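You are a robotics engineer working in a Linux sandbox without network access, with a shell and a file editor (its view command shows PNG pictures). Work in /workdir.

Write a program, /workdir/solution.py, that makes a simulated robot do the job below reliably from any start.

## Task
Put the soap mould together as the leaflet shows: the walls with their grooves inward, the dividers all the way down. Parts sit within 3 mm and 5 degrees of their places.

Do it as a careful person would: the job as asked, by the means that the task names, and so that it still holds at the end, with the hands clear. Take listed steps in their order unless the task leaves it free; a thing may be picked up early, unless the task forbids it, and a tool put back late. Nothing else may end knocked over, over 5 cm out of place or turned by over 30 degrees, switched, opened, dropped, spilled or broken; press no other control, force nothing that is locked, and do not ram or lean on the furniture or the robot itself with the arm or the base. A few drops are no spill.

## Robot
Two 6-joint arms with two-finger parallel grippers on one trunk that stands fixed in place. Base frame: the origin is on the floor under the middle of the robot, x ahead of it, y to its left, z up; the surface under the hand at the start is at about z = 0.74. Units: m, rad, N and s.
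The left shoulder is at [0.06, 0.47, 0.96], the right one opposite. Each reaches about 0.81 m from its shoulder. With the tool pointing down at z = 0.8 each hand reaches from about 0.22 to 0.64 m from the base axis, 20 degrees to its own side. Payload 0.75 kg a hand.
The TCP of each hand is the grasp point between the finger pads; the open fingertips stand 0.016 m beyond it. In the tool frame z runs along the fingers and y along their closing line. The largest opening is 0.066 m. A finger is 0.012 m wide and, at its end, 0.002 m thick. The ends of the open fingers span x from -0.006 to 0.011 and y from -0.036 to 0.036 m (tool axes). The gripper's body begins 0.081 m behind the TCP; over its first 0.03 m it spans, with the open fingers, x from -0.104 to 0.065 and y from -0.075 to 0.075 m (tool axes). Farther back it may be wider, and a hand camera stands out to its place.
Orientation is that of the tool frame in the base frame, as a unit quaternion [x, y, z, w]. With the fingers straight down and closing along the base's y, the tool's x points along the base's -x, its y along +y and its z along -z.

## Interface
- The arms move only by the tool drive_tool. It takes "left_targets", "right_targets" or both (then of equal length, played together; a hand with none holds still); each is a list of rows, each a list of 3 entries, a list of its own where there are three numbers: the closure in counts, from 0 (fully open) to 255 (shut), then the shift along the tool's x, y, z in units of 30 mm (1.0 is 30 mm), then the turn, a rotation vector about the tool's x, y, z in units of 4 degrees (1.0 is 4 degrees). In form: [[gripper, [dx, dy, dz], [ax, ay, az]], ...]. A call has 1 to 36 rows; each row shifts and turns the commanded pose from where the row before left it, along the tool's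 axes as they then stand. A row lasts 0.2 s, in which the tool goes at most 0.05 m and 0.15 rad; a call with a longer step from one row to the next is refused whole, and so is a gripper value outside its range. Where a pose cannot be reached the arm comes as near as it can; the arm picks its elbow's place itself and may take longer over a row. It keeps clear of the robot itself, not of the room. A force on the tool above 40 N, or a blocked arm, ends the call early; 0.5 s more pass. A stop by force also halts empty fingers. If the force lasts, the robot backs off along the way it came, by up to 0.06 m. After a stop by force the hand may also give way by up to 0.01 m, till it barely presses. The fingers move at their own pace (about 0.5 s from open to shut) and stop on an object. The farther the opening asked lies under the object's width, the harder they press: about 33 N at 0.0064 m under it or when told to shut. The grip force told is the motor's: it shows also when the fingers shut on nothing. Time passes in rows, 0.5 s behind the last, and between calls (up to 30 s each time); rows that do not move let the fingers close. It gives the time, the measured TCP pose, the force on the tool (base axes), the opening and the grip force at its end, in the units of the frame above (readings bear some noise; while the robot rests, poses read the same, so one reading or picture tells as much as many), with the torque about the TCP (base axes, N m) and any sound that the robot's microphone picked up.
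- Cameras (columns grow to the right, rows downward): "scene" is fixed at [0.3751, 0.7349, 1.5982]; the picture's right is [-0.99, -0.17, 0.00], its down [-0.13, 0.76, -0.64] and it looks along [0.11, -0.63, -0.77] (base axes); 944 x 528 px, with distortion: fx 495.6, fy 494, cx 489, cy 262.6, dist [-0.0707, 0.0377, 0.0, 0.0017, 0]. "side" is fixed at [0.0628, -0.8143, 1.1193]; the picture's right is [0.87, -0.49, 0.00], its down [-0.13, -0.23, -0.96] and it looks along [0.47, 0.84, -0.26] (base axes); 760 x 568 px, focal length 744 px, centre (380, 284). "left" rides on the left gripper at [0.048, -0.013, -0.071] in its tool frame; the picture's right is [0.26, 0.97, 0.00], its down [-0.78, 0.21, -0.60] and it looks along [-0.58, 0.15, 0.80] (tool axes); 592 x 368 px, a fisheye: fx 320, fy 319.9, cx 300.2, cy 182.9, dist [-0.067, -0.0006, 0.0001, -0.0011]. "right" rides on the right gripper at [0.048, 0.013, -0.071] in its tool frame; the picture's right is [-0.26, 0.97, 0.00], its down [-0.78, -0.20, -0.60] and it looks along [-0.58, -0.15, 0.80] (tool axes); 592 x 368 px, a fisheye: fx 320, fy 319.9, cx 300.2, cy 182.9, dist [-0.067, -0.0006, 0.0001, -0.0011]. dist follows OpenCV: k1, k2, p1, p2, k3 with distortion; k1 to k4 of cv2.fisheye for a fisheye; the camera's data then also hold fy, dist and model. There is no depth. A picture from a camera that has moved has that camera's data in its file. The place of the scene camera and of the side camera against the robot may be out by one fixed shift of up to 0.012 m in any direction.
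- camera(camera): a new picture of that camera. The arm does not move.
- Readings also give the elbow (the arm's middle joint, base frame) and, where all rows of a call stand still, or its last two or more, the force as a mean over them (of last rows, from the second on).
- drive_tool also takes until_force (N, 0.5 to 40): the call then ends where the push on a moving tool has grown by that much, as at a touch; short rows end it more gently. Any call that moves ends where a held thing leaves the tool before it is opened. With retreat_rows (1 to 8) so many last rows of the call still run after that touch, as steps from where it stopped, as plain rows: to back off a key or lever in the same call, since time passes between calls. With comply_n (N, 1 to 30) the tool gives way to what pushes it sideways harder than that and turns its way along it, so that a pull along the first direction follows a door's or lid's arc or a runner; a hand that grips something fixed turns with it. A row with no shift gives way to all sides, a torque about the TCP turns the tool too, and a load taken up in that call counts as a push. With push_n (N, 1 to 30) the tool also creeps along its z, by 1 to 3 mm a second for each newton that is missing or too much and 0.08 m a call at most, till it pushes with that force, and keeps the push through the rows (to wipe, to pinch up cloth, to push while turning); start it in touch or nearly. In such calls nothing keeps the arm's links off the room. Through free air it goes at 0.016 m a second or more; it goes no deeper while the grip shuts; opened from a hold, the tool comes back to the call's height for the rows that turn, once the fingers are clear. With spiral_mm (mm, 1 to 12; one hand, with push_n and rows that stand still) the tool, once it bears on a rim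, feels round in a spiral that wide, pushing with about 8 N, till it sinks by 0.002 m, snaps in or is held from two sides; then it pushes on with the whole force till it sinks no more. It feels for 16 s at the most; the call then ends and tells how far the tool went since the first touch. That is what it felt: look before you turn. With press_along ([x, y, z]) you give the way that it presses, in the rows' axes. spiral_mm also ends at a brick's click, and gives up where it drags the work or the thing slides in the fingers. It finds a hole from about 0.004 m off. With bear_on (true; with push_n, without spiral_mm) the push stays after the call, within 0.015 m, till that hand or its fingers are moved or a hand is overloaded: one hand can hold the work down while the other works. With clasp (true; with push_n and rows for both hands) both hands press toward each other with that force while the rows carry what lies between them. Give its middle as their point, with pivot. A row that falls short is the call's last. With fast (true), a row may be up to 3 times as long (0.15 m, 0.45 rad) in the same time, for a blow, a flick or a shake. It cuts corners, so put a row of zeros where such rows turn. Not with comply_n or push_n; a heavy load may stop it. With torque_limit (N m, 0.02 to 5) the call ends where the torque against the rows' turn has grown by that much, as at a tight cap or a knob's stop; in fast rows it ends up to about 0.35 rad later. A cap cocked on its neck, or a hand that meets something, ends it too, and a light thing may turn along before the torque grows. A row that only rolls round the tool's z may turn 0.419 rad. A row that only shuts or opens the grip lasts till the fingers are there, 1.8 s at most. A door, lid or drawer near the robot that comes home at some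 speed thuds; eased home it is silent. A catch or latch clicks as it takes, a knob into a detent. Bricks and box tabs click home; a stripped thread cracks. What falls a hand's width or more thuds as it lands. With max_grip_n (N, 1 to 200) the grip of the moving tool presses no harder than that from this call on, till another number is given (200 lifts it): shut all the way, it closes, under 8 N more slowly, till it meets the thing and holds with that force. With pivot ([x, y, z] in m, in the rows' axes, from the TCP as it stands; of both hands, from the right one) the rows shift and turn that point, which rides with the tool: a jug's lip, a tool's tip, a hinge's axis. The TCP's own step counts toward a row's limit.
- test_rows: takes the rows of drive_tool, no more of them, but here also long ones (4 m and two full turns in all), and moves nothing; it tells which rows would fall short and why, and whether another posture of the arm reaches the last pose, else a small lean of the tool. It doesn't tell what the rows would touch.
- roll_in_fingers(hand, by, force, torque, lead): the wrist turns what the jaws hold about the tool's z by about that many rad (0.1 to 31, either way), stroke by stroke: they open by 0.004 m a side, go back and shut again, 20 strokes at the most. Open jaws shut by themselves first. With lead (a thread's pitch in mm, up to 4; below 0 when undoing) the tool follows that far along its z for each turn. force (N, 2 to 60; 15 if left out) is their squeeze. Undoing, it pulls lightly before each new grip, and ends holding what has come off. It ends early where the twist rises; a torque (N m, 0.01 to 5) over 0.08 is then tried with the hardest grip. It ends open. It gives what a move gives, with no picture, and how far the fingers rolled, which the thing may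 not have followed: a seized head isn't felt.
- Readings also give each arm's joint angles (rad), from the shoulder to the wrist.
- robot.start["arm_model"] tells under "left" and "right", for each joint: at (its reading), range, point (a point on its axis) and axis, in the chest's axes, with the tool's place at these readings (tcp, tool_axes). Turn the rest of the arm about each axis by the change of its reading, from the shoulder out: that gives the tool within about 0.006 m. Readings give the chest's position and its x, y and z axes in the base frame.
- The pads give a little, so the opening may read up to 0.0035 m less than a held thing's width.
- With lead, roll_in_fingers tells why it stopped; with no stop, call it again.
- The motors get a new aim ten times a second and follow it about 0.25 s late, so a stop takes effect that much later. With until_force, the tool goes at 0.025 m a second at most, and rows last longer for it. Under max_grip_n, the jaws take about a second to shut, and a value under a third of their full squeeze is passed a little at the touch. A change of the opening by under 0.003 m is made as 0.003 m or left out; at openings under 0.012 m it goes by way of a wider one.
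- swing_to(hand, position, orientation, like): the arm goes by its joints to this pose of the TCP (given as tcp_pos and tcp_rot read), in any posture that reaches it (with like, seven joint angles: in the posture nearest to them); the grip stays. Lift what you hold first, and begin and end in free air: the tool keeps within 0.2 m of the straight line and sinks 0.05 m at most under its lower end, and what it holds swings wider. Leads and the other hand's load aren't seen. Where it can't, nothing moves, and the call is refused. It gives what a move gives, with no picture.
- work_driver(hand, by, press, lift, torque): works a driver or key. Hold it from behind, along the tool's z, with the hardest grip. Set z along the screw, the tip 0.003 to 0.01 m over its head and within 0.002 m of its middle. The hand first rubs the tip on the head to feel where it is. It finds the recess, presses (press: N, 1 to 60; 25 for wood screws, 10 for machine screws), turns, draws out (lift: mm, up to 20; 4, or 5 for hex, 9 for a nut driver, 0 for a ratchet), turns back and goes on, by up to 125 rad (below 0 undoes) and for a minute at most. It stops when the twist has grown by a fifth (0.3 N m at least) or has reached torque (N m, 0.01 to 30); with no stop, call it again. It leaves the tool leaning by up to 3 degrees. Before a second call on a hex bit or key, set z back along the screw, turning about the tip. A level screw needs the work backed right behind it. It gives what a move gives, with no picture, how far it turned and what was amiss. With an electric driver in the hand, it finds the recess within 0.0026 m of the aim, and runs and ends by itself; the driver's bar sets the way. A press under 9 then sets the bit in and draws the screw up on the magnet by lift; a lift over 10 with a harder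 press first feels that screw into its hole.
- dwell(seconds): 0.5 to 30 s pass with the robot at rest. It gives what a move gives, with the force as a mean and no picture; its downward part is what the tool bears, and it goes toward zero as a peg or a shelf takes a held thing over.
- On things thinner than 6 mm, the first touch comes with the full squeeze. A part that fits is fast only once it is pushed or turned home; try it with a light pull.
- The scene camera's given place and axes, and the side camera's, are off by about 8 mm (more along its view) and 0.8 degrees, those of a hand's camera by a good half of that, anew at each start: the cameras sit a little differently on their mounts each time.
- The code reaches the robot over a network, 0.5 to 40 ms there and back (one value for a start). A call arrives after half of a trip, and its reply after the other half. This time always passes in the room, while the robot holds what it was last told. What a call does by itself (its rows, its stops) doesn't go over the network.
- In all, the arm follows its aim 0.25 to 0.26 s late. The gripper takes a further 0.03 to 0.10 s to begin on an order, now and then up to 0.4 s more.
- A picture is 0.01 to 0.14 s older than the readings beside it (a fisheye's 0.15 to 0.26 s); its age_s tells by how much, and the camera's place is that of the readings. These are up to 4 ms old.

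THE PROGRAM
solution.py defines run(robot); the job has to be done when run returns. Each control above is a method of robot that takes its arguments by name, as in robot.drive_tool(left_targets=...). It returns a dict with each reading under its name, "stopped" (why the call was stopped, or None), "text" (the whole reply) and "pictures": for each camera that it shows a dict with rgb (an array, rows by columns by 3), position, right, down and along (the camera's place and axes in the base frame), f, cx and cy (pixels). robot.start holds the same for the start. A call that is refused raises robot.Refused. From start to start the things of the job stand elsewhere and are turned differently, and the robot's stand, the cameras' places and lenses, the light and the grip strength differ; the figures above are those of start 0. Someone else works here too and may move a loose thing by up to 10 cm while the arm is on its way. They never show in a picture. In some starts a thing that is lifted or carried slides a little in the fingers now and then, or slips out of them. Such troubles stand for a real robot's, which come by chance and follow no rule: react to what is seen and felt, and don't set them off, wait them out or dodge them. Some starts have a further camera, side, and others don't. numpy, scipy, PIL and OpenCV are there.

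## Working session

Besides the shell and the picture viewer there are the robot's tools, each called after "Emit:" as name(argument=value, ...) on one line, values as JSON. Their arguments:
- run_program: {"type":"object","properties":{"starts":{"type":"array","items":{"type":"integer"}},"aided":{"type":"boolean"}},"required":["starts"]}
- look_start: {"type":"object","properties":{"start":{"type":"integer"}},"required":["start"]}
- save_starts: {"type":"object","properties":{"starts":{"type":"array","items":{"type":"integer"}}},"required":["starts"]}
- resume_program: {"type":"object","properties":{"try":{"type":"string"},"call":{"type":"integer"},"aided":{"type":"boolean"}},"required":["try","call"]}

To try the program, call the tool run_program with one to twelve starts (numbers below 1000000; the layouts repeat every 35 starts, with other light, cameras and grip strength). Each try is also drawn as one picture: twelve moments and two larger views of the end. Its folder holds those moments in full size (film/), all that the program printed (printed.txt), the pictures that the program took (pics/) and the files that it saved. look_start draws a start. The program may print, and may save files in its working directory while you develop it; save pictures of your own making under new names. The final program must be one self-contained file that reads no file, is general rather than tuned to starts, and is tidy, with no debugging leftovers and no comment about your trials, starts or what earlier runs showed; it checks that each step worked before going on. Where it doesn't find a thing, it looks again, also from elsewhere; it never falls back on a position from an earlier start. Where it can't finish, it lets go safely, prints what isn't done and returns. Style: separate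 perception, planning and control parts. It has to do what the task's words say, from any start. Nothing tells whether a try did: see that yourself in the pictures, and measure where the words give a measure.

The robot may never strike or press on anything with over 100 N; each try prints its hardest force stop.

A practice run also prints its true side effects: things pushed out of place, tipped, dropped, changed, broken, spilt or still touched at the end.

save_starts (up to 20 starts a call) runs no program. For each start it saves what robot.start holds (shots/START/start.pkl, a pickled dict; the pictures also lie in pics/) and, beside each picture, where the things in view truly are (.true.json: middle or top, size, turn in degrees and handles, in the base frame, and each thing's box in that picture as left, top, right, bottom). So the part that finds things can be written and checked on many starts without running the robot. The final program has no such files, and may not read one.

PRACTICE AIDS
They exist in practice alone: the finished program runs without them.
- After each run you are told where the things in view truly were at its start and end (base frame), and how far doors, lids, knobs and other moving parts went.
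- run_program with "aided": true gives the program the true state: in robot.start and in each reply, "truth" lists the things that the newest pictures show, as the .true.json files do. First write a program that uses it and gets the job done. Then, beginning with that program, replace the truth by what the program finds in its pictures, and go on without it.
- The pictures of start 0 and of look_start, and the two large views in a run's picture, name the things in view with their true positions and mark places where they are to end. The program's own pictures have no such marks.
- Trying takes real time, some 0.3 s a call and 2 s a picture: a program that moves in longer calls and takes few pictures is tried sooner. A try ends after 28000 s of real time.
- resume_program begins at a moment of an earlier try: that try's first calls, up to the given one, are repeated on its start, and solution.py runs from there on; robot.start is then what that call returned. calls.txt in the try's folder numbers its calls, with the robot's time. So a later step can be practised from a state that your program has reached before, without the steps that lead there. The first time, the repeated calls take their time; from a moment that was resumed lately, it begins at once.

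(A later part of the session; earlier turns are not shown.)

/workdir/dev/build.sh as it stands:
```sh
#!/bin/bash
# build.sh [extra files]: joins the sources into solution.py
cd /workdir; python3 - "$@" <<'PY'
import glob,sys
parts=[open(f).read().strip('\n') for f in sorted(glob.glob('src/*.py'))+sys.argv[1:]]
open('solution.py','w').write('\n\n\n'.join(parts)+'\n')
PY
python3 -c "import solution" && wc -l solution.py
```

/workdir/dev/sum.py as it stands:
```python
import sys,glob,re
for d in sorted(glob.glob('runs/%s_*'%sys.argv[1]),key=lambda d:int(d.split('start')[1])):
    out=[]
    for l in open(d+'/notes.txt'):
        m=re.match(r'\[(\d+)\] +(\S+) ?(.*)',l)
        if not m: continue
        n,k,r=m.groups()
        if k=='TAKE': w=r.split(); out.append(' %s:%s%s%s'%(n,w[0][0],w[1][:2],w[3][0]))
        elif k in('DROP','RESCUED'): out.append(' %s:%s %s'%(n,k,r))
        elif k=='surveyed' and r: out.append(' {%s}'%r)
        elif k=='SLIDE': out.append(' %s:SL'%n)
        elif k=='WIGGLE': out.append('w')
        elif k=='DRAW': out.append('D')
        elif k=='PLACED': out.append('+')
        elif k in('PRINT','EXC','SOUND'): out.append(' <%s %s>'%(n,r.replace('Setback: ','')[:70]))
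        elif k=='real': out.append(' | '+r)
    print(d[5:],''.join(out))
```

```bash
cd /workdir && cat src/43_planner.py src/50_hands.py
```

```text
# ============================================================================
# Planning: which hand takes which part, and where to
# ============================================================================

class Transfer:
    """A hand takes a part by a grasp, unless it has it already, and brings it to a goal.

    If the other hand has the part, that holds it out at the pose 'meeting' first.
    The goal is a seat in a place of the mould, a pose on the table, or None if it is to be chosen later."""

    def __init__(self, cost, hand, part, grasp, meeting=None):
        self.cost, self.hand, self.part, self.grasp, self.meeting = cost, hand, part, grasp, meeting
        self.goal = self.place = None

    def to(self, goal, place=None):
        self.goal, self.place = goal, place
        return self


def cheapest(transfers):
    return min(transfers, key=lambda transfer: transfer.cost)


class Planner:
    """Chooses the transfers."""

    DETOUR = 15.0       # the cost of setting a part down on the way
    HOPELESS = 100.0    # the cost of setting it down where nothing is gained by that

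    def __init__(self, scene, hands):
        self.scene, self.hands = scene, hands
        self.unrest = 0         # setbacks since the last part went in: the more, the more the choices vary
        self.random = np.random.default_rng(0)

    def whims(self, shape):
        return self.random.uniform(0, min(max(self.unrest - 1, 0), 4), shape)

    def terrain(self, without=()):
        return Terrain(self.scene, [thing for thing in self.scene.things if not thing.held and thing not in without])

    def open_places(self):
        """The places that are still empty, step by step."""
        filled = [part.place for part in self.scene.parts]
        return [places for places in ([place for place in step if place not in filled] for step in STEPS) if places]

    def places_for(self, part):
        return [place for step in self.open_places() for place in step if place.shape is part.shape]

    def free_parts(self, shape):
        return [part for part in self.scene.parts if part.shape is shape and part.place is None and not part.lost]

    def urgent(self, part):
        """Whether a fallen part has to be taken up now. A divider may wait for its turn, unless it lies on the base."""
        over_base = (Ground.outline(part.corners()) & Ground.outline(self.scene.base.corners())).any()
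        return part.shape.colour == WALL or part.shape is self.open_places()[0][0].shape or over_base

    def picks(self, part):
        return Picks(self, part, GRASPS[part.shape])

    def place_costs(self, place, base, terrain, grips):
        """For each hand, seat and grip: the cost of filling a place, with the base at this pose."""
        tools, opening = (base @ place.seats)[:, None] @ grips, GRASPS[place.shape].opening
        return np.array([2 * hold_strain(hand, tools, opening, terrain, place.entry + 25 * MM) for hand in self.hands])

    def direct(self, ways, place):
        """The transfer straight into a place, by the best of these ways to get the part."""
        terrain = self.terrain([ways.part])
        costs = ways.costs[:, None] + self.place_costs(place, self.scene.base.pose, terrain, ways.poses)
        hand, seat, grip = np.unravel_index(costs.argmin(), costs.shape)
        return ways.transfer(costs.min(), hand, grip).to(place.seats[seat], place)

    def spots(self, part, taken):
        """Poses on the table where a part can stand with room round it; a divider needs room to tip over as well."""
        taken = grown(np.uint8(taken | ~self.scene.floor), (24 if part.shape.colour == WALL else 80) * MM) > 0
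        x, y, yaw = np.meshgrid(np.arange(0.24, 0.63, 0.035), np.arange(-0.56, 0.57, 0.04), np.arange(8) * math.pi / 4)
        poses = flat_pose(x.ravel(), y.ravel(), TABLE_Z, yaw.ravel())
        return poses[~taken[Ground.cells(carry(poses, lattice(*part.shape.bounds, 20 * MM)))].any(1)]

    def aside(self, ways, places, base, keep_free=False):
        """The transfer to a spot on the table from which the part goes best into one of these places."""
        part, terrain, grasps = ways.part, self.terrain([ways.part]), GRASPS[ways.part.shape]
        bare = Terrain(self.scene, ())
        ends = np.min([self.place_costs(place, base, bare, grasps.poses) for place in places], axis=(0, 2))

        def costs_via(spots, terrain):
            tools = spots[:, None] @ ways.poses
            there = np.array([hold_strain(hand, tools, grasps.opening, terrain) for hand in self.hands])
            onward = (there[..., :len(grasps.poses)] + (grasps.costs + ends)[:, None]).min((0, 2))
            return ways.costs[:, None] + there + np.minimum(onward, self.HOPELESS)[:, None]

        spots = self.spots(part, (terrain.narrow > TABLE_Z + 1 * MM) | keep_free)
        if not len(spots):
            return ways.transfer(np.inf, 0, 0)
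        spots = spots[np.argsort(costs_via(spots, None).min((0, 2)))[:40]]
        costs = costs_via(spots, terrain)
        hand, spot, grip = np.unravel_index(costs.argmin(), costs.shape)
        return ways.transfer(costs.min() + self.DETOUR / 3, hand, grip).to(spots[spot])

    def bearable(self, shape):
        """The cost above which a part is rather set down on its way. A divider may tip over there."""
        return 2 * self.DETOUR if shape.colour == WALL else self.HOPELESS

    def onward(self, ways):
        """The best transfer of one part: into a place if it is its turn, or else onto the table."""
        places = self.places_for(ways.part)
        options = [self.direct(ways, place) for place in places if place in self.open_places()[0]]
        if not options or cheapest(options).cost > self.bearable(ways.part.shape):
            options.append(self.aside(ways, places, self.scene.base.pose))
        return cheapest(options)

    def for_load(self, hand):
        return self.onward(Passes(self, hand.load, hand, inverse(hand.load.seat), hand.width))

    def making_room(self, part):
        """Transfers that set aside the walls which stand nearest to a fallen part."""
        walls = [wall for wall in self.scene.standing() if wall.shape.colour == WALL and not wall.loose]
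        for margin in (25 * MM, 50 * MM, 90 * MM):
            around = Ground.outline(part.corners(), margin)
            near = [wall for wall in walls if (Ground.outline(wall.corners()) & around).any()]
            transfers = [self.aside(self.picks(wall), self.places_for(wall), self.scene.base.pose,
                                    Ground.outline(part.corners(), 80 * MM)) for wall in near]
            if any(np.isfinite(transfer.cost) for transfer in transfers):
                return transfers
        return []

    def for_fallen(self, part):
        """The transfer for a part that lies anyhow: by its faces if it can be done, or else by its edges or its rim."""
        options = [self.onward(self.picks(part))]
        if options[0].cost > 2 * self.DETOUR:
            for transfer in Picks(self, part, EDGE_GRASPS[part.shape]).best(20)[::2]:
                passes = Passes(self, part, transfer.hand, transfer.grasp.pose, BREADTH)
                transfer.cost += passes.costs[:, :-1].min()
                options.append(transfer)
        if np.isinf(cheapest(options).cost):
            options += self.making_room(part)
        if np.isinf(cheapest(options).cost):
            dividers = [other for other in self.scene.parts if other.shape.colour == PLASTIC]
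            options += Picks(self, part, RIM_GRASPS[part.shape], dividers).best(1)
        return cheapest(options)

    def for_trouble(self):
        """A transfer that helps with a fallen part that cannot wait; None if there is none."""
        for part in self.scene.parts:
            if part.loose and not part.lost and self.urgent(part):
                transfer = self.for_fallen(part)
                if np.isfinite(transfer.cost):
                    return transfer
        return None

    def for_slide(self, slide):
        """The transfer that takes one of the walls out of the base's way."""
        swept = slide.swept(self.scene.base)
        best = cheapest(self.aside(self.picks(wall), self.places_for(wall), slide.poses[-1], swept)
                        for wall in slide.obstacles)
        if np.isinf(best.cost):
            raise Trouble(f"the {best.part} cannot be set aside")
        return best

    def for_step(self):
        """The transfer that best begins what is left of the present step."""
        places = self.open_places()[0]
        shape = places[0].shape
        ways = [self.picks(part) for part in self.free_parts(shape)]
        if not ways:
            raise Trouble(f"a {shape.name} is not to be found")
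        table = {(way, place): self.direct(way, place) for way in ways for place in places}
        pairs = min((list(zip(ways, order)) for order in itertools.permutations(places)),
                    key=lambda pairs: sum(min(table[pair].cost, self.bearable(shape)) for pair in pairs))
        best = cheapest(table[pair] for pair in pairs)
        if best.cost > self.DETOUR and shape.colour == WALL:
            for way, place in pairs:
                detour = self.aside(way, [place], self.scene.base.pose)
                if detour.cost < min(best.cost, self.HOPELESS):
                    return detour
        if np.isinf(best.cost):
            raise Trouble(f"no hand can bring a {best.part} to its place")
        return best
# ============================================================================
# Control: moving the hands
# ============================================================================

class Trouble(Exception):
    """A step did not turn out as planned; the job looks round again and goes on from what it finds."""


class Hand:
    """One arm with its gripper and camera.

    The joints stick, so each rests short of its aim by a lag that depends on the way it last moved.
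    The hand learns these lags and adds them to its aims."""

    LAGS = np.array([[-3, -36, 3, -2, -9, -5], [3, 8, 11, 3, 0, 4]]) * 1e-3     # moving down, moving up
    SLACK = np.array([2, 2.5, 4, 3, 4, 4]) * 1e-3       # a joint is not turned back for less than this
    RUN_UP = np.array([18, 30, 30, 22, 25, 22]) * 1e-3

    def __init__(self, name, start):
        self.name, self.arm = name, Arm(name, start)
        tool = tool_reading(start, name)
        self.calibration = Calibration(self.arm, inverse(tool) @ camera_pose(start["pictures"][name]))
        self.read(start)
        self.aim = self.arm.solve(tool)
        self.home = self.arm.solve(pointing_down((0.30, 0.40 * self.arm.side, 1.0), -30 * DEG * self.arm.side))
        self.lags, self.learnt_at = self.LAGS.copy(), self.posture
        self.ways = np.ones(6, int)     # for each joint: 1 if it last moved up
        self.closure = 0
        self.load, self.width = None, 0.0       # the part that it holds, and how wide that is between the fingers
        self.correction = np.zeros(6)   # from the calibrated pose to the one last seen in a picture

    def read(self, readings):
        self.posture = self.arm.posture(readings)
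        self.opening = readings[self.name + "_width"]
        self.force = np.array(readings[self.name + "_wrist_force"])

    @property
    def tool(self):
        return nudged(self.calibration.tool(self.posture), self.correction)

    def posture_for(self, tool):
        return self.calibration.posture(nudged(tool, -self.correction))

    def distance_to(self, tool):
        return np.linalg.norm(difference(tool, self.tool) * [1, 1, 0.5, 0.03, 0.03, 0.05])

    def line_to(self, tool, step):
        """The postures along a straight line to this pose."""
        start = self.tool
        way = difference(tool, start)
        count = max(1, math.ceil(max(np.linalg.norm(way[:3]), 0.3 * np.linalg.norm(way[3:])) / step))
        path = np.array([self.posture_for(halfway(start, tool, k / count)) for k in range(1, count + 1)])
        if np.isnan(path).any() or (path < self.arm.low).any() or (path > self.arm.high).any():
            raise Trouble(f"the {self.name} hand cannot reach along a line")
        return path

    def run_up(self, tool):
        """Postures that come down to this pose with all joints sliding: only so do they stop where expected."""
        goal = self.posture_for(tool)
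        down = goal - self.posture_for(shifted(tool, 20 * MM * UP))
        start = goal - np.where(down > -2e-3, 1, -1) * np.maximum(np.abs(down), self.RUN_UP)
        if np.isnan(start).any():
            raise Trouble(f"the {self.name} hand cannot reach so far")
        return np.r_[joint_line(self.posture, start, 0.04), np.linspace(start, goal, 7)]

    def aims_along(self, path, steady):
        """The aims that take the joints through these postures, after one that only takes up the lags.

        In a steady move a joint keeps the lag that it has, unless it has to turn back."""
        lag, last, runs, aims = self.aim - self.posture, self.posture, np.zeros(6), []
        for posture in path:
            step = posture - last
            runs = np.where(step * runs < 0, 0, runs) + step
            ways = np.where(np.abs(runs) > self.SLACK, runs > 0, self.ways)
            anew = (ways != self.ways) | ((np.abs(runs) > self.SLACK) & (not steady))
            lag, self.ways = np.where(anew, self.lags[ways, range(6)], lag), ways
            if not aims:
                aims.append(self.aim + 0.8 * (last + lag - self.aim))
            aims.append(np.clip(posture + lag, self.arm.low + 0.005, self.arm.high - 0.005))
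            last = posture
        return aims

    def learn_lags(self):
        """After a run-up: take over the lags, wholly in a new posture and in part in the same one."""
        share = 0.5 if np.abs(self.posture - self.learnt_at).max() < 0.1 else 0.9
        self.lags[self.ways, range(6)] += share * (self.aim - self.posture - self.lags[self.ways, range(6)])
        self.learnt_at = self.posture

    def row(self, start, end):
        step = inverse(self.arm.tool(start)) @ self.arm.tool(end)
        return [self.closure, (step[:3, 3] / 0.03).tolist(), (rotation_vector(step[:3, :3]) / (4 * DEG)).tolist()]

    def rows_needed(self, start, end):
        way = difference(self.arm.tool(end), self.arm.tool(start))
        return max(1, math.ceil(max(np.linalg.norm(way[:3]) / 0.044, np.linalg.norm(way[3:]) / 0.135)))


class Motion:
    """Sends the hands' moves to the robot."""

    MOST_ROWS, REST_ROWS = 36, 2

    def __init__(self, robot):
        self.robot = robot
        self.hands = [Hand(name, robot.start) for name in ("left", "right")]
        self.aims_known = True

    def other(self, hand):
        return self.hands[hand is self.hands[0]]

    def read(self, reply):
        for hand in self.hands:
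            hand.read(reply)
        return reply

    def drive(self, aims, **options):
        """Take each of these hands through its list of aims, and let them come to rest."""
        ways = {hand: [hand.aim] for hand in aims}
        for k in range(max(map(len, aims.values())) + self.REST_ROWS):
            ahead = [some[min(k, len(some) - 1)] for some in aims.values()]
            count = max(hand.rows_needed(ways[hand][-1], aim) for hand, aim in zip(aims, ahead))
            for way, aim in zip(ways.values(), ahead):
                way.extend(np.linspace(way[-1], aim, count + 1)[1:])
        for first in range(0, len(next(iter(ways.values()))) - 1, self.MOST_ROWS):
            parts = {hand: way[first:first + self.MOST_ROWS + 1] for hand, way in ways.items()}
            rows = {hand.name + "_targets": [hand.row(a, b) for a, b in zip(part, part[1:])]
                    for hand, part in parts.items()}
            reply = self.read(self.robot.drive_tool(**rows, **options))
            for hand, part in parts.items():
                hand.aim = hand.posture if reply["stopped"] else part[-1]
            if reply["stopped"]:
                self.aims_known = False
                raise Trouble(f"a move was stopped: {reply['stopped']}")

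    def follow(self, paths, steady=False):
        """Move each of these hands through its postures."""
        self.drive({hand: hand.aims_along(path, steady) for hand, path in paths.items()})

    def straight(self, goals, step=10 * MM):
        self.follow({hand: hand.line_to(tool, step) for hand, tool in goals.items()}, steady=True)

    def reach(self, goals, tolerance=1.5 * MM, tries=3):
        """Bring these hands down to poses in free air, again and again till their readings show them there."""
        for _ in range(tries):
            self.follow({hand: hand.run_up(tool) for hand, tool in goals.items()})
            for hand in goals:
                hand.learn_lags()
            goals = {hand: tool for hand, tool in goals.items() if hand.distance_to(tool) > tolerance}
            if not goals:
                break

    def renew_aims(self):
        """A stop leaves the aims uncertain. With the hands in free air, give them outright."""
        for hand in [] if self.aims_known else self.hands:
            tool, angles = hand.arm.tool(hand.aim), np.zeros(7)
            angles[Arm.JOINTS] = hand.aim * hand.arm.sense
            self.read(self.robot.swing_to(hand=hand.name, position=tool[:3, 3].tolist(), like=angles.tolist(),
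                                          orientation=Rotation.from_matrix(tool[:3, :3]).as_quat().tolist()))
        self.aims_known = True

    def relax(self, hands):
        """Take back the aims to where the hands have got to, so that they press on nothing."""
        self.drive({hand: list(np.linspace(hand.aim, hand.posture + hand.lags.mean(0), 4)[1:]) for hand in hands})

    def set_fingers(self, hands, opening):
        """Open the fingers this far; 0 shuts them on what lies between them."""
        closure = int(round(255 * (1 - opening / FULL_OPENING)))
        if any(hand.closure != closure for hand in hands):
            for hand in hands:
                hand.closure = closure
            self.drive({hand: [hand.aim] * 2 for hand in hands})
```

```bash
cd /workdir && grep -n "truth" dev/hook.py dev/sum.py dev/chk.py | head; cat dev/chk.py | head -40; dev/build.sh dev/hook.py; ls runs/024_start236 | head -20; df -h /workdir | tail -1; du -sh runs
```

```text
dev/chk.py:1:# final truth of aided tries against the places
dev/chk.py:6:    T=[o['truth'] for _,_,o in L if o.get('truth')]
dev/chk.py:7:    if not T: print(d,'no truth'); continue
# final truth of aided tries against the places
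import sys,glob,pickle,numpy as np
for d in sorted(glob.glob('runs/%s_*'%sys.argv[1]),key=lambda d:int(d.split('start')[1])):
    try: L=pickle.load(open(d+'/log.pkl','rb'))
    except Exception as e: print(d,e); continue
    T=[o['truth'] for _,_,o in L if o.get('truth')]
    if not T: print(d,'no truth'); continue
    T=max(T[-20:],key=len); b=[t for t in T if 'base' in t['name']][0]; a=np.radians(b['yaw']); R=np.array([[np.cos(a),np.sin(a)],[-np.sin(a),np.cos(a)]])
    out=[]
    for t in T:
        n=t['name']
        if 'base' in n or 'rack' in n or 'leaf' in n: continue
        x,y=R@(np.array(t['centre'][:2])-b['centre'][:2])*1000; z=(t['centre'][2]-b['centre'][2])*1000; yaw=(t['yaw']-b['yaw'])
        P={'long side wall':[(0,89,25.5,0),(0,-89,25.5,180)],'short end wall':[(125.5,0,25.5,-90),(-125.5,0,25.5,90)],'long divider':[(0,0,25,0),(0,0,25,180)],'short divider':[(k,0,34,s) for k in(-60,0,60) for s in (90,-90)]}[n]
        e=min((np.linalg.norm([x-p[0],y-p[1],z-p[2]])+abs((yaw-p[3]+180)%360-180),np.linalg.norm([x-p[0],y-p[1],z-p[2]]),abs((yaw-p[3]+180)%360-180)) for p in P)
        out.append(e[1:])
    print(d[5:],len(out),'worst %.1f mm %.0f deg'%tuple(np.max(out,0)))
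2957 solution.py
calls.txt
film
film.png
lags.pkl
log.pkl
look040.jpg
look046.jpg
look058.jpg
look062.jpg
look067.jpg
look076.jpg
look081.jpg
look086.jpg
look091.jpg
look095.jpg
look099.jpg
look106.jpg
look111.jpg
look116.jpg
look124.jpg
/dev/vda        252G  5.8G   76G   8% /
4.1G	runs
```

Emit:
run_program(starts=[100,101,102,103,104,105,106,107,108,109,110,111], aided=false)

```text
start 100: the program ran to its end; ended at 801 s after 440 calls; force stops 0; side effects: none; picture: runs/025_start100/film.png
truly, at the start (base frame, m): soap mould base middle [0.574, -0.049, 0.765], turned -126.0 degrees; long side wall middle [0.551, 0.194, 0.762], turned -5.0 degrees; short end wall middle [0.608, 0.308, 0.762], turned -7.0 degrees; long side wall middle [0.521, 0.256, 0.762], turned 177.0 degrees; short end wall middle [0.499, 0.446, 0.762], turned -164.0 degrees; long divider middle [0.535, -0.34, 0.768], turned 26.0 degrees; short divider middle [0.555, -0.381, 0.777], turned 26.0 degrees; short divider middle [0.575, -0.423, 0.777], turned 26.0 degrees; short divider middle [0.596, -0.464, 0.777], turned 26.0 degrees
truly, at the end (base frame, m): soap mould base middle [0.354, 0.041, 0.765], turned -179.0 degrees; long side wall middle [0.352, 0.13, 0.79], turned 2.0 degrees; short end wall middle [0.481, 0.044, 0.79], turned -88.0 degrees; long side wall middle [0.357, -0.048, 0.79], turned -179.0 degrees; short end wall middle [0.229, 0.037, 0.79], turned 91.0 degrees; long divider middle [0.355, 0.041, 0.79], turned 2.0 degrees; short divider middle [0.355, 0.041, 0.799], turned 92.0 degrees; short divider middle [0.295, 0.039, 0.799], turned 92.0 degrees; short divider middle [0.415, 0.044, 0.799], turned 92.0 degrees; divider rack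 middle [0.562, -0.398, 0.754], turned -63.0 degrees
The mould is complete.

start 101: the program ran to its end; ended at 775 s after 425 calls; force stops 0; side effects: none; picture: runs/025_start101/film.png
truly, at the start (base frame, m): soap mould base middle [0.544, -0.043, 0.765], turned 174.0 degrees; long side wall middle [0.473, 0.181, 0.762], turned -23.0 degrees; short end wall middle [0.509, 0.286, 0.762], turned 4.0 degrees; long side wall middle [0.486, 0.434, 0.762], turned 172.0 degrees; short end wall middle [0.553, 0.351, 0.762], turned 168.0 degrees; long divider middle [0.463, -0.251, 0.768], turned 10.0 degrees; short divider middle [0.471, -0.296, 0.777], turned 10.0 degrees; short divider middle [0.479, -0.342, 0.777], turned 10.0 degrees; short divider middle [0.487, -0.387, 0.777], turned 10.0 degrees; divider rack middle [0.475, -0.319, 0.754], turned -80.0 degrees
truly, at the end (base frame, m): soap mould base middle [0.346, 0.018, 0.765], turned 179.0 degrees; long side wall middle [0.344, -0.072, 0.79], turned 179.0 degrees; short end wall middle [0.471, 0.015, 0.79], turned -91.0 degrees; long side wall middle [0.348, 0.107, 0.79], turned -1.0 degrees; short end wall middle [0.22, 0.019, 0.79], turned 89.0 degrees; long divider middle [0.346, 0.017, 0.79], turned -1.0 degrees; short divider middle [0.286, 0.018, 0.799], turned 89.0 degrees; short divider middle [0.345, 0.017, 0.799], turned -91.0 degrees; short divider middle [0.406, 0.017, 0.799], turned -91.0 degrees; divider rack middle [0.474, -0.32, 0.754], turned -80.0 degrees
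The mould is complete.

start 102: the program ran to its end; ended at 921 s after 497 calls; force stops 0; side effects: none; picture: runs/025_start102/film.png
truly, at the start (base frame, m): soap mould base middle [0.543, -0.104, 0.765], turned 43.0 degrees; long side wall middle [0.565, 0.157, 0.762], turned 13.0 degrees; short end wall middle [0.541, 0.307, 0.762], turned 10.0 degrees; long side wall middle [0.596, 0.239, 0.762], turned 5.0 degrees; short end wall middle [0.62, 0.403, 0.762], turned -158.0 degrees; long divider middle [0.566, -0.382, 0.768], turned -11.0 degrees; short divider middle [0.557, -0.427, 0.777], turned -11.0 degrees; short divider middle [0.548, -0.472, 0.777], turned -11.0 degrees; short divider middle [0.539, -0.518, 0.777], turned -11.0 degrees; divider rack middle [0.553, -0.45, 0.754], turned -101.0 degrees
truly, at the end (base frame, m): soap mould base middle [0.352, 0.047, 0.765], turned 3.0 degrees; long side wall middle [0.357, -0.042, 0.79], turned -177.0 degrees; short end wall middle [0.478, 0.054, 0.79], turned -87.0 degrees; long side wall middle [0.348, 0.136, 0.79], turned 3.0 degrees; short end wall middle [0.227, 0.04, 0.79], turned 93.0 degrees; long divider middle [0.353, 0.048, 0.79], turned 3.0 degrees; short divider middle [0.413, 0.051, 0.799], turned 93.0 degrees; short divider middle [0.352, 0.048, 0.799], turned 93.0 degrees; short divider middle [0.292, 0.045, 0.799], turned 93.0 degrees; divider rack middle [0.551, -0.451, 0.754], turned -101.0 degrees
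Setback: a move was stopped: stopped in row 7 (left hand): the held thing left the tool; the commanded pose is now the measured one
The mould is complete.

start 103: the program ran to its end; ended at 738 s after 405 calls; force stops 0; side effects: none; picture: runs/025_start103/film.png
truly, at the start (base frame, m): soap mould base middle [0.587, -0.04, 0.765], turned 155.0 degrees; long side wall middle [0.537, 0.176, 0.762], turned -10.0 degrees; short end wall middle [0.494, 0.473, 0.762], turned 160.0 degrees; long side wall middle [0.468, 0.3, 0.762], turned -177.0 degrees; short end wall middle [0.403, 0.381, 0.762], turned -7.0 degrees; long divider middle [0.446, -0.284, 0.768], turned -22.0 degrees; short divider middle [0.429, -0.326, 0.777], turned -22.0 degrees; short divider middle [0.411, -0.369, 0.777], turned -22.0 degrees; short divider middle [0.394, -0.412, 0.777], turned -22.0 degrees; divider rack middle [0.42, -0.348, 0.754], turned -112.0 degrees
truly, at the end (base frame, m): soap mould base middle [0.36, 0.035, 0.765], turned -179.0 degrees; long side wall middle [0.359, 0.124, 0.79], turned 1.0 degrees; short end wall middle [0.235, 0.033, 0.79], turned 91.0 degrees; long side wall middle [0.361, -0.054, 0.79], turned -179.0 degrees; short end wall middle [0.486, 0.037, 0.79], turned -89.0 degrees; long divider middle [0.36, 0.036, 0.79], turned 1.0 degrees; short divider middle [0.3, 0.035, 0.799], turned -89.0 degrees; short divider middle [0.36, 0.035, 0.799], turned -89.0 degrees; short divider middle [0.42, 0.037, 0.799], turned -89.0 degrees; divider rack middle [0.421, -0.346, 0.754], turned -112.0 degrees
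The mould is complete.

start 104: the program ran to its end; ended at 854 s after 464 calls; force stops 0; side effects: none; picture: runs/025_start104/film.png
truly, at the start (base frame, m): soap mould base middle [0.43, -0.048, 0.765], turned -69.0 degrees; long side wall middle [0.57, 0.17, 0.762], turned 0.0 degrees; short end wall middle [0.458, 0.309, 0.762], turned 170.0 degrees; long side wall middle [0.54, 0.236, 0.762], turned 5.0 degrees; short end wall middle [0.506, 0.421, 0.762], turned 176.0 degrees; long divider middle [0.467, -0.305, 0.768], turned -6.0 degrees; short divider middle [0.463, -0.351, 0.777], turned -6.0 degrees; short divider middle [0.458, -0.397, 0.777], turned -6.0 degrees; short divider middle [0.454, -0.443, 0.777], turned -6.0 degrees
truly, at the end (base frame, m): soap mould base middle [0.353, 0.025, 0.765], turned -2.0 degrees; long side wall middle [0.356, 0.115, 0.79], turned -2.0 degrees; short end wall middle [0.479, 0.021, 0.79], turned -92.0 degrees; long side wall middle [0.35, -0.064, 0.79], turned 178.0 degrees; short end wall middle [0.227, 0.029, 0.79], turned 88.0 degrees; long divider middle [0.353, 0.026, 0.79], turned -2.0 degrees; short divider middle [0.293, 0.027, 0.799], turned 88.0 degrees; short divider middle [0.353, 0.026, 0.799], turned -92.0 degrees; short divider middle [0.413, 0.024, 0.799], turned -92.0 degrees; divider rack middle [0.46, -0.375, 0.754], turned -95.0 degrees
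The mould is complete.

start 105: the program ran to its end; ended at 715 s after 402 calls; force stops 0; side effects: none; picture: runs/025_start105/film.png
truly, at the start (base frame, m): soap mould base middle [0.484, -0.012, 0.765], turned -165.0 degrees; long side wall middle [0.509, 0.175, 0.762], turned 6.0 degrees; short end wall middle [0.433, 0.435, 0.762], turned 17.0 degrees; long side wall middle [0.543, 0.262, 0.762], turned -11.0 degrees; short end wall middle [0.45, 0.352, 0.762], turned 17.0 degrees; long divider middle [0.482, -0.246, 0.768], turned 27.0 degrees; short divider middle [0.503, -0.287, 0.777], turned 27.0 degrees; short divider middle [0.524, -0.328, 0.777], turned 27.0 degrees; short divider middle [0.545, -0.369, 0.777], turned 27.0 degrees; divider rack middle [0.513, -0.308, 0.754], turned -63.0 degrees
truly, at the end (base frame, m): soap mould base middle [0.356, 0.02, 0.765], turned -179.0 degrees; long side wall middle [0.358, -0.069, 0.79], turned -179.0 degrees; short end wall middle [0.482, 0.023, 0.79], turned -89.0 degrees; long side wall middle [0.354, 0.109, 0.79], turned 1.0 degrees; short end wall middle [0.231, 0.017, 0.79], turned 91.0 degrees; long divider middle [0.356, 0.02, 0.79], turned 1.0 degrees; short divider middle [0.356, 0.02, 0.799], turned 91.0 degrees; short divider middle [0.296, 0.019, 0.799], turned 91.0 degrees; short divider middle [0.416, 0.023, 0.799], turned 92.0 degrees; divider rack middle [0.512, -0.305, 0.754], turned -63.0 degrees
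The mould is complete.

start 106: the program ran to its end; ended at 864 s after 470 calls; force stops 0; side effects: none; picture: runs/025_start106/film.png
truly, at the start (base frame, m): soap mould base middle [0.488, -0.142, 0.765], turned 5.0 degrees; long side wall middle [0.533, 0.071, 0.762], turned -165.0 degrees; short end wall middle [0.535, 0.234, 0.762], turned -171.0 degrees; long side wall middle [0.521, 0.155, 0.762], turned 3.0 degrees; short end wall middle [0.454, 0.37, 0.762], turned 80.0 degrees; long divider middle [0.472, -0.381, 0.768], turned 16.0 degrees; short divider middle [0.484, -0.425, 0.777], turned 16.0 degrees; short divider middle [0.497, -0.47, 0.777], turned 16.0 degrees; short divider middle [0.509, -0.514, 0.777], turned 16.0 degrees; divider rack middle [0.491, -0.447, 0.754], turned -74.0 degrees
truly, at the end (base frame, m): soap mould base middle [0.367, 0.014, 0.765], turned 0.0 degrees; long side wall middle [0.367, -0.075, 0.79], turned 180.0 degrees; short end wall middle [0.242, 0.015, 0.79], turned 90.0 degrees; long side wall middle [0.367, 0.104, 0.79], turned 0.0 degrees; short end wall middle [0.493, 0.014, 0.79], turned -90.0 degrees; long divider middle [0.367, 0.015, 0.79], turned 180.0 degrees; short divider middle [0.427, 0.016, 0.799], turned -90.0 degrees; short divider middle [0.367, 0.015, 0.799], turned -90.0 degrees; short divider middle [0.308, 0.015, 0.799], turned 90.0 degrees; divider rack middle [0.49, -0.444, 0.754], turned -75.0 degrees
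The mould is complete.

start 107: the program ran to its end; ended at 735 s after 417 calls; force stops 0; side effects: none; picture: runs/025_start107/film.png
truly, at the start (base frame, m): soap mould base middle [0.548, -0.056, 0.765], turned 172.0 degrees; long side wall middle [0.526, 0.213, 0.762], turned 9.0 degrees; short end wall middle [0.569, 0.333, 0.762], turned 1.0 degrees; long side wall middle [0.577, 0.386, 0.762], turned -3.0 degrees; short end wall middle [0.43, 0.52, 0.762], turned 2.0 degrees; long divider middle [0.516, -0.276, 0.768], turned 15.0 degrees; short divider middle [0.527, -0.32, 0.777], turned 15.0 degrees; short divider middle [0.539, -0.365, 0.777], turned 15.0 degrees; short divider middle [0.55, -0.409, 0.777], turned 15.0 degrees; divider rack middle [0.533, -0.342, 0.754], turned -75.0 degrees
truly, at the end (base frame, m): soap mould base middle [0.353, 0.037, 0.765], turned -179.0 degrees; long side wall middle [0.352, 0.127, 0.79], turned 1.0 degrees; short end wall middle [0.478, 0.04, 0.79], turned -89.0 degrees; long side wall middle [0.354, -0.053, 0.79], turned -179.0 degrees; short end wall middle [0.228, 0.036, 0.79], turned 91.0 degrees; long divider middle [0.353, 0.038, 0.79], turned 1.0 degrees; short divider middle [0.292, 0.038, 0.799], turned 91.0 degrees; short divider middle [0.352, 0.038, 0.799], turned 91.0 degrees; short divider middle [0.412, 0.04, 0.799], turned 91.0 degrees; divider rack middle [0.533, -0.341, 0.754], turned -75.0 degrees
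The mould is complete.

start 108: the program ran to its end; ended at 831 s after 481 calls; force stops 0; side effects: none; picture: runs/025_start108/film.png
truly, at the start (base frame, m): soap mould base middle [0.512, -0.006, 0.765], turned 22.0 degrees; long side wall middle [0.661, 0.238, 0.762], turned -4.0 degrees; short end wall middle [0.612, 0.381, 0.762], turned -177.0 degrees; long side wall middle [0.593, 0.306, 0.762], turned -3.0 degrees; short end wall middle [0.58, 0.486, 0.762], turned -29.0 degrees; long divider middle [0.577, -0.286, 0.768], turned 19.0 degrees; short divider middle [0.592, -0.329, 0.777], turned 19.0 degrees; short divider middle [0.607, -0.373, 0.777], turned 19.0 degrees; short divider middle [0.622, -0.416, 0.777], turned 19.0 degrees; divider rack middle [0.6, -0.351, 0.754], turned -71.0 degrees
truly, at the end (base frame, m): soap mould base middle [0.351, 0.038, 0.765], turned 1.0 degrees; long side wall middle [0.351, 0.127, 0.79], turned 1.0 degrees; short end wall middle [0.227, 0.036, 0.79], turned 91.0 degrees; long side wall middle [0.353, -0.052, 0.79], turned -179.0 degrees; short end wall middle [0.478, 0.039, 0.79], turned -89.0 degrees; long divider middle [0.352, 0.037, 0.79], turned 0.0 degrees; short divider middle [0.292, 0.037, 0.799], turned 91.0 degrees; short divider middle [0.352, 0.038, 0.799], turned 91.0 degrees; short divider middle [0.412, 0.037, 0.799], turned 91.0 degrees; divider rack middle [0.599, -0.35, 0.754], turned -71.0 degrees
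Setback: a move was stopped: stopped in row 8 (right hand): the held thing left the tool; the commanded pose is now the measured one
The mould is complete.

start 109: the program ran to its end; ended at 783 s after 425 calls; force stops 0; side effects: none; picture: runs/025_start109/film.png
truly, at the start (base frame, m): soap mould base middle [0.518, -0.08, 0.765], turned 162.0 degrees; long side wall middle [0.595, 0.128, 0.762], turned 5.0 degrees; short end wall middle [0.46, 0.266, 0.762], turned 30.0 degrees; long side wall middle [0.495, 0.187, 0.762], turned 0.0 degrees; short end wall middle [0.437, 0.428, 0.762], turned 141.0 degrees; long divider middle [0.51, -0.359, 0.768], turned 21.0 degrees; short divider middle [0.526, -0.402, 0.777], turned 21.0 degrees; short divider middle [0.542, -0.445, 0.777], turned 21.0 degrees; short divider middle [0.558, -0.488, 0.777], turned 21.0 degrees; divider rack middle [0.534, -0.424, 0.754], turned -69.0 degrees
truly, at the end (base frame, m): soap mould base middle [0.357, 0.031, 0.765], turned -180.0 degrees; long side wall middle [0.358, -0.058, 0.79], turned -180.0 degrees; short end wall middle [0.232, 0.031, 0.79], turned 90.0 degrees; long side wall middle [0.357, 0.121, 0.79], turned 0.0 degrees; short end wall middle [0.483, 0.032, 0.79], turned -90.0 degrees; long divider middle [0.357, 0.032, 0.79], turned 0.0 degrees; short divider middle [0.297, 0.031, 0.799], turned 90.0 degrees; short divider middle [0.358, 0.033, 0.799], turned 90.0 degrees; short divider middle [0.418, 0.032, 0.799], turned 90.0 degrees; divider rack middle [0.531, -0.419, 0.754], turned -71.0 degrees
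The mould is complete.

start 110: the program ran to its end; ended at 1058 s after 588 calls; force stops 0; side effects: none; picture: runs/025_start110/film.png
truly, at the start (base frame, m): soap mould base middle [0.579, -0.137, 0.765], turned 99.0 degrees; long side wall middle [0.554, 0.071, 0.762], turned 3.0 degrees; short end wall middle [0.501, 0.34, 0.762], turned -99.0 degrees; long side wall middle [0.541, 0.178, 0.762], turned -4.0 degrees; short end wall middle [0.576, 0.366, 0.762], turned -77.0 degrees; long divider middle [0.59, -0.399, 0.768], turned -15.0 degrees; short divider middle [0.578, -0.443, 0.777], turned -15.0 degrees; short divider middle [0.566, -0.488, 0.777], turned -15.0 degrees; short divider middle [0.554, -0.532, 0.777], turned -15.0 degrees
truly, at the end (base frame, m): soap mould base middle [0.352, 0.035, 0.765], turned 177.0 degrees; long side wall middle [0.348, -0.054, 0.79], turned 177.0 degrees; short end wall middle [0.227, 0.041, 0.79], turned 87.0 degrees; long side wall middle [0.357, 0.124, 0.79], turned -3.0 degrees; short end wall middle [0.478, 0.029, 0.79], turned -93.0 degrees; long divider middle [0.352, 0.035, 0.79], turned -2.0 degrees; short divider middle [0.412, 0.033, 0.799], turned 88.0 degrees; short divider middle [0.352, 0.034, 0.799], turned 87.0 degrees; short divider middle [0.292, 0.037, 0.799], turned 87.0 degrees; divider rack middle [0.571, -0.468, 0.754], turned -105.0 degrees
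Setback: a move was stopped: stopped in row 9 (left hand): the held thing left the tool; the commanded pose is now the measured one
Setback: a move was stopped: stopped in row 8 (right hand): the held thing left the tool; the commanded pose is now the measured one
The mould is complete.

start 111: the program ran to its end; ended at 794 s after 430 calls; force stops 0; side effects: none; picture: runs/025_start111/film.png
truly, at the start (base frame, m): soap mould base middle [0.477, -0.034, 0.765], turned 166.0 degrees; long side wall middle [0.503, 0.184, 0.762], turned -4.0 degrees; short end wall middle [0.627, 0.305, 0.762], turned 2.0 degrees; long side wall middle [0.616, 0.249, 0.762], turned -5.0 degrees; short end wall middle [0.425, 0.338, 0.762], turned -161.0 degrees; long divider middle [0.46, -0.221, 0.768], turned -7.0 degrees; short divider middle [0.454, -0.267, 0.777], turned -7.0 degrees; short divider middle [0.449, -0.313, 0.777], turned -7.0 degrees; short divider middle [0.443, -0.358, 0.777], turned -7.0 degrees; divider rack middle [0.452, -0.29, 0.754], turned -97.0 degrees
truly, at the end (base frame, m): soap mould base middle [0.352, 0.03, 0.765], turned 179.0 degrees; long side wall middle [0.352, -0.058, 0.79], turned 179.0 degrees; short end wall middle [0.478, 0.03, 0.79], turned -91.0 degrees; long side wall middle [0.353, 0.12, 0.79], turned -1.0 degrees; short end wall middle [0.227, 0.032, 0.79], turned 90.0 degrees; long divider middle [0.352, 0.031, 0.79], turned -1.0 degrees; short divider middle [0.293, 0.032, 0.799], turned 90.0 degrees; short divider middle [0.352, 0.031, 0.799], turned -90.0 degrees; short divider middle [0.412, 0.03, 0.799], turned -90.0 degrees; divider rack middle [0.451, -0.29, 0.754], turned -97.0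 degrees
The mould is complete.
```

```bash
cd /workdir && python3 dev/sum.py 025 | head -40; cat runs/025_start110/printed.txt | head; cat src/24_mould.py
```

```text
025_start100  35:SL 61:SL 86:lsi0+ 122:lsi1+ 170:len3+ 207:len2+ 244:rlo4+ 285:rsh7+ 326:rsh6+ 364:rsh5+ <440 The mould is complete.> | 875 s, cpu 62 s
025_start101  35:SL 58:lsi1+ 96:lsi0+ 140:len2+ 187:len3+ 226:rlo4+ 262:rsh5+ 304:rsh6+ 349:rsh7+ <425 The mould is complete.> | 887 s, cpu 66 s
025_start102  35:lsiA 56:SL 81:lsi0+ 118:lsi1 <131 a move was stopped: stopped in row 7 (left hand): the held thing left > {LOOSE side wall [436. 356. 751.] [-124.    0.   90.]} 170:lsiE 181:rsi1+ 224:len3+ 270:len2+ 309:rlo4+ 346:rsh7+ 382:rsh6+ 419:rsh5+ <497 The mould is complete.> | 977 s, cpu 83 s
025_start103  35:SL 60:lsi1+ 97:lsi0+ 139:len2+ 177:len3+ 219:rlo4+ 257:rsh5+ 294:rsh6+ 332:rsh7+ <405 The mould is complete.> | 848 s, cpu 63 s
025_start104  35:SL 61:SL 85:lsi1w+ 126:lsi0+ 165:len2+ 210:len3+ 263:rlo4+ 304:rsh5+ 346:rsh6+ 385:rsh7+ <464 The mould is complete.> | 946 s, cpu 68 s
025_start105  35:SL 57:lsi0+ 94:lsi1+ 134:len3+ 172:len2+ 211:rlo4+ 247:rsh7+ 288:rsh6+ 326:rsh5+ <402 The mould is complete.> | 824 s, cpu 58 s
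025_start106  35:lsiA 56:lsiA 75:SL 100:lsi0+ 142:lsi1+ 179:len3+ 218:len2+ 266:rlo4+ 303:rsh7+ 346:rsh6+ 385:rsh5ww+ <470 The mould is complete.> | 973 s, cpu 75 s
025_start107  35:SL 59:lsi1+ 100:lsi0+ 139:len2+ 182:len3+ 219:rlo4+ 256:rsh5+ 302:rsh6+ 344:rsh7+ <417 The mould is complete.> | 829 s, cpu 58 s
025_start108  35:SL 59:lsi0+ 102:lsi1+ 146:len3+ 197:len2+ 235:rlo4+ 272:rsh7+ 310:rsh6 <324 a move was stopped: stopped in row 8 (right hand): the held thing left> {LOOSE short divider [ 602. -370.  780.] [20.  1. -0.]} 364:rsh6+ 405:rsh5w+ <481 The mould is complete.> | 915 s, cpu 66 s
025_start109  35:lsiA 58:SL 84:lsi1+ 119:lsi0+ 156:len2+ 193:len3+ 231:rlo4+ 268:rsh5+ 308:rsh6+ 349:rsh7+ <425 The mould is complete.> | 872 s, cpu 64 s
025_start110  35:lsiA 55:SL <76 a move was stopped: stopped in row 9 (left hand): the held thing left > 119:SL <138 a move was stopped: stopped in row 8 (right hand): the held thing left> 181:SL 203:lsi1+ 244:lsi0+ 296:len2+ 335:len3+ 373:rlo4+ 415:rsh5+ 465:rsh6+ 504:rsh7+ <588 The mould is complete.> | 1071 s, cpu 82 s
025_start111  35:SL 58:lsi1+ 96:lsi0+ 139:len2ww+ 185:len3+ 228:rlo4+ 269:rsh5+ 313:rsh6+ 352:rsh7+ <430 The mould is complete.> | 885 s, cpu 63 s
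Setback: a move was stopped: stopped in row 9 (left hand): the held thing left the tool; the commanded pose is now the measured one
Setback: a move was stopped: stopped in row 8 (right hand): the held thing left the tool; the commanded pose is now the measured one
The mould is complete.
# ============================================================================
# Models: the finished mould, in the leaflet's order
# ============================================================================

class Place:
    """Where a part belongs on the base. 'entry' is how far above its seat it starts to engage."""

    def __init__(self, shape, x, y, yaw, entry):
        self.shape, self.entry = shape, entry
        turns = (0,) if shape.colour == WALL else (0, math.pi)
        self.seats = np.array([flat_pose(x, y, BASE_TOP, yaw + turn) for turn in turns])


STEPS = [
    [Place(SIDE_WALL, 0, SIDE_Y, 0, PIN_TOP - BASE_TOP), Place(SIDE_WALL, 0, -SIDE_Y, math.pi, PIN_TOP - BASE_TOP)],
    [Place(END_WALL, k * END_X, 0, -k * math.pi / 2, SIDE_WALL.height) for k in (1, -1)],
    [Place(LONG_DIVIDER, 0, 0, 0, END_WALL.height)],
    [Place(SHORT_DIVIDER, k * CELL, 0, math.pi / 2, SIDE_WALL.height) for k in (1, 0, -1)]]
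PLACES = [place for step in STEPS for place in step]
PINS = np.array([(i * PIN_X, j * PIN_Y, PIN_TOP) for i in (-1, 1) for j in (-1, 1)])
RACK_SEATS = [(SHORT_DIVIDER if k else LONG_DIVIDER, flat_pose(x, 0, RACK_FLOOR, math.pi / 2))
              for k, x in enumerate(RACK_X)]
```

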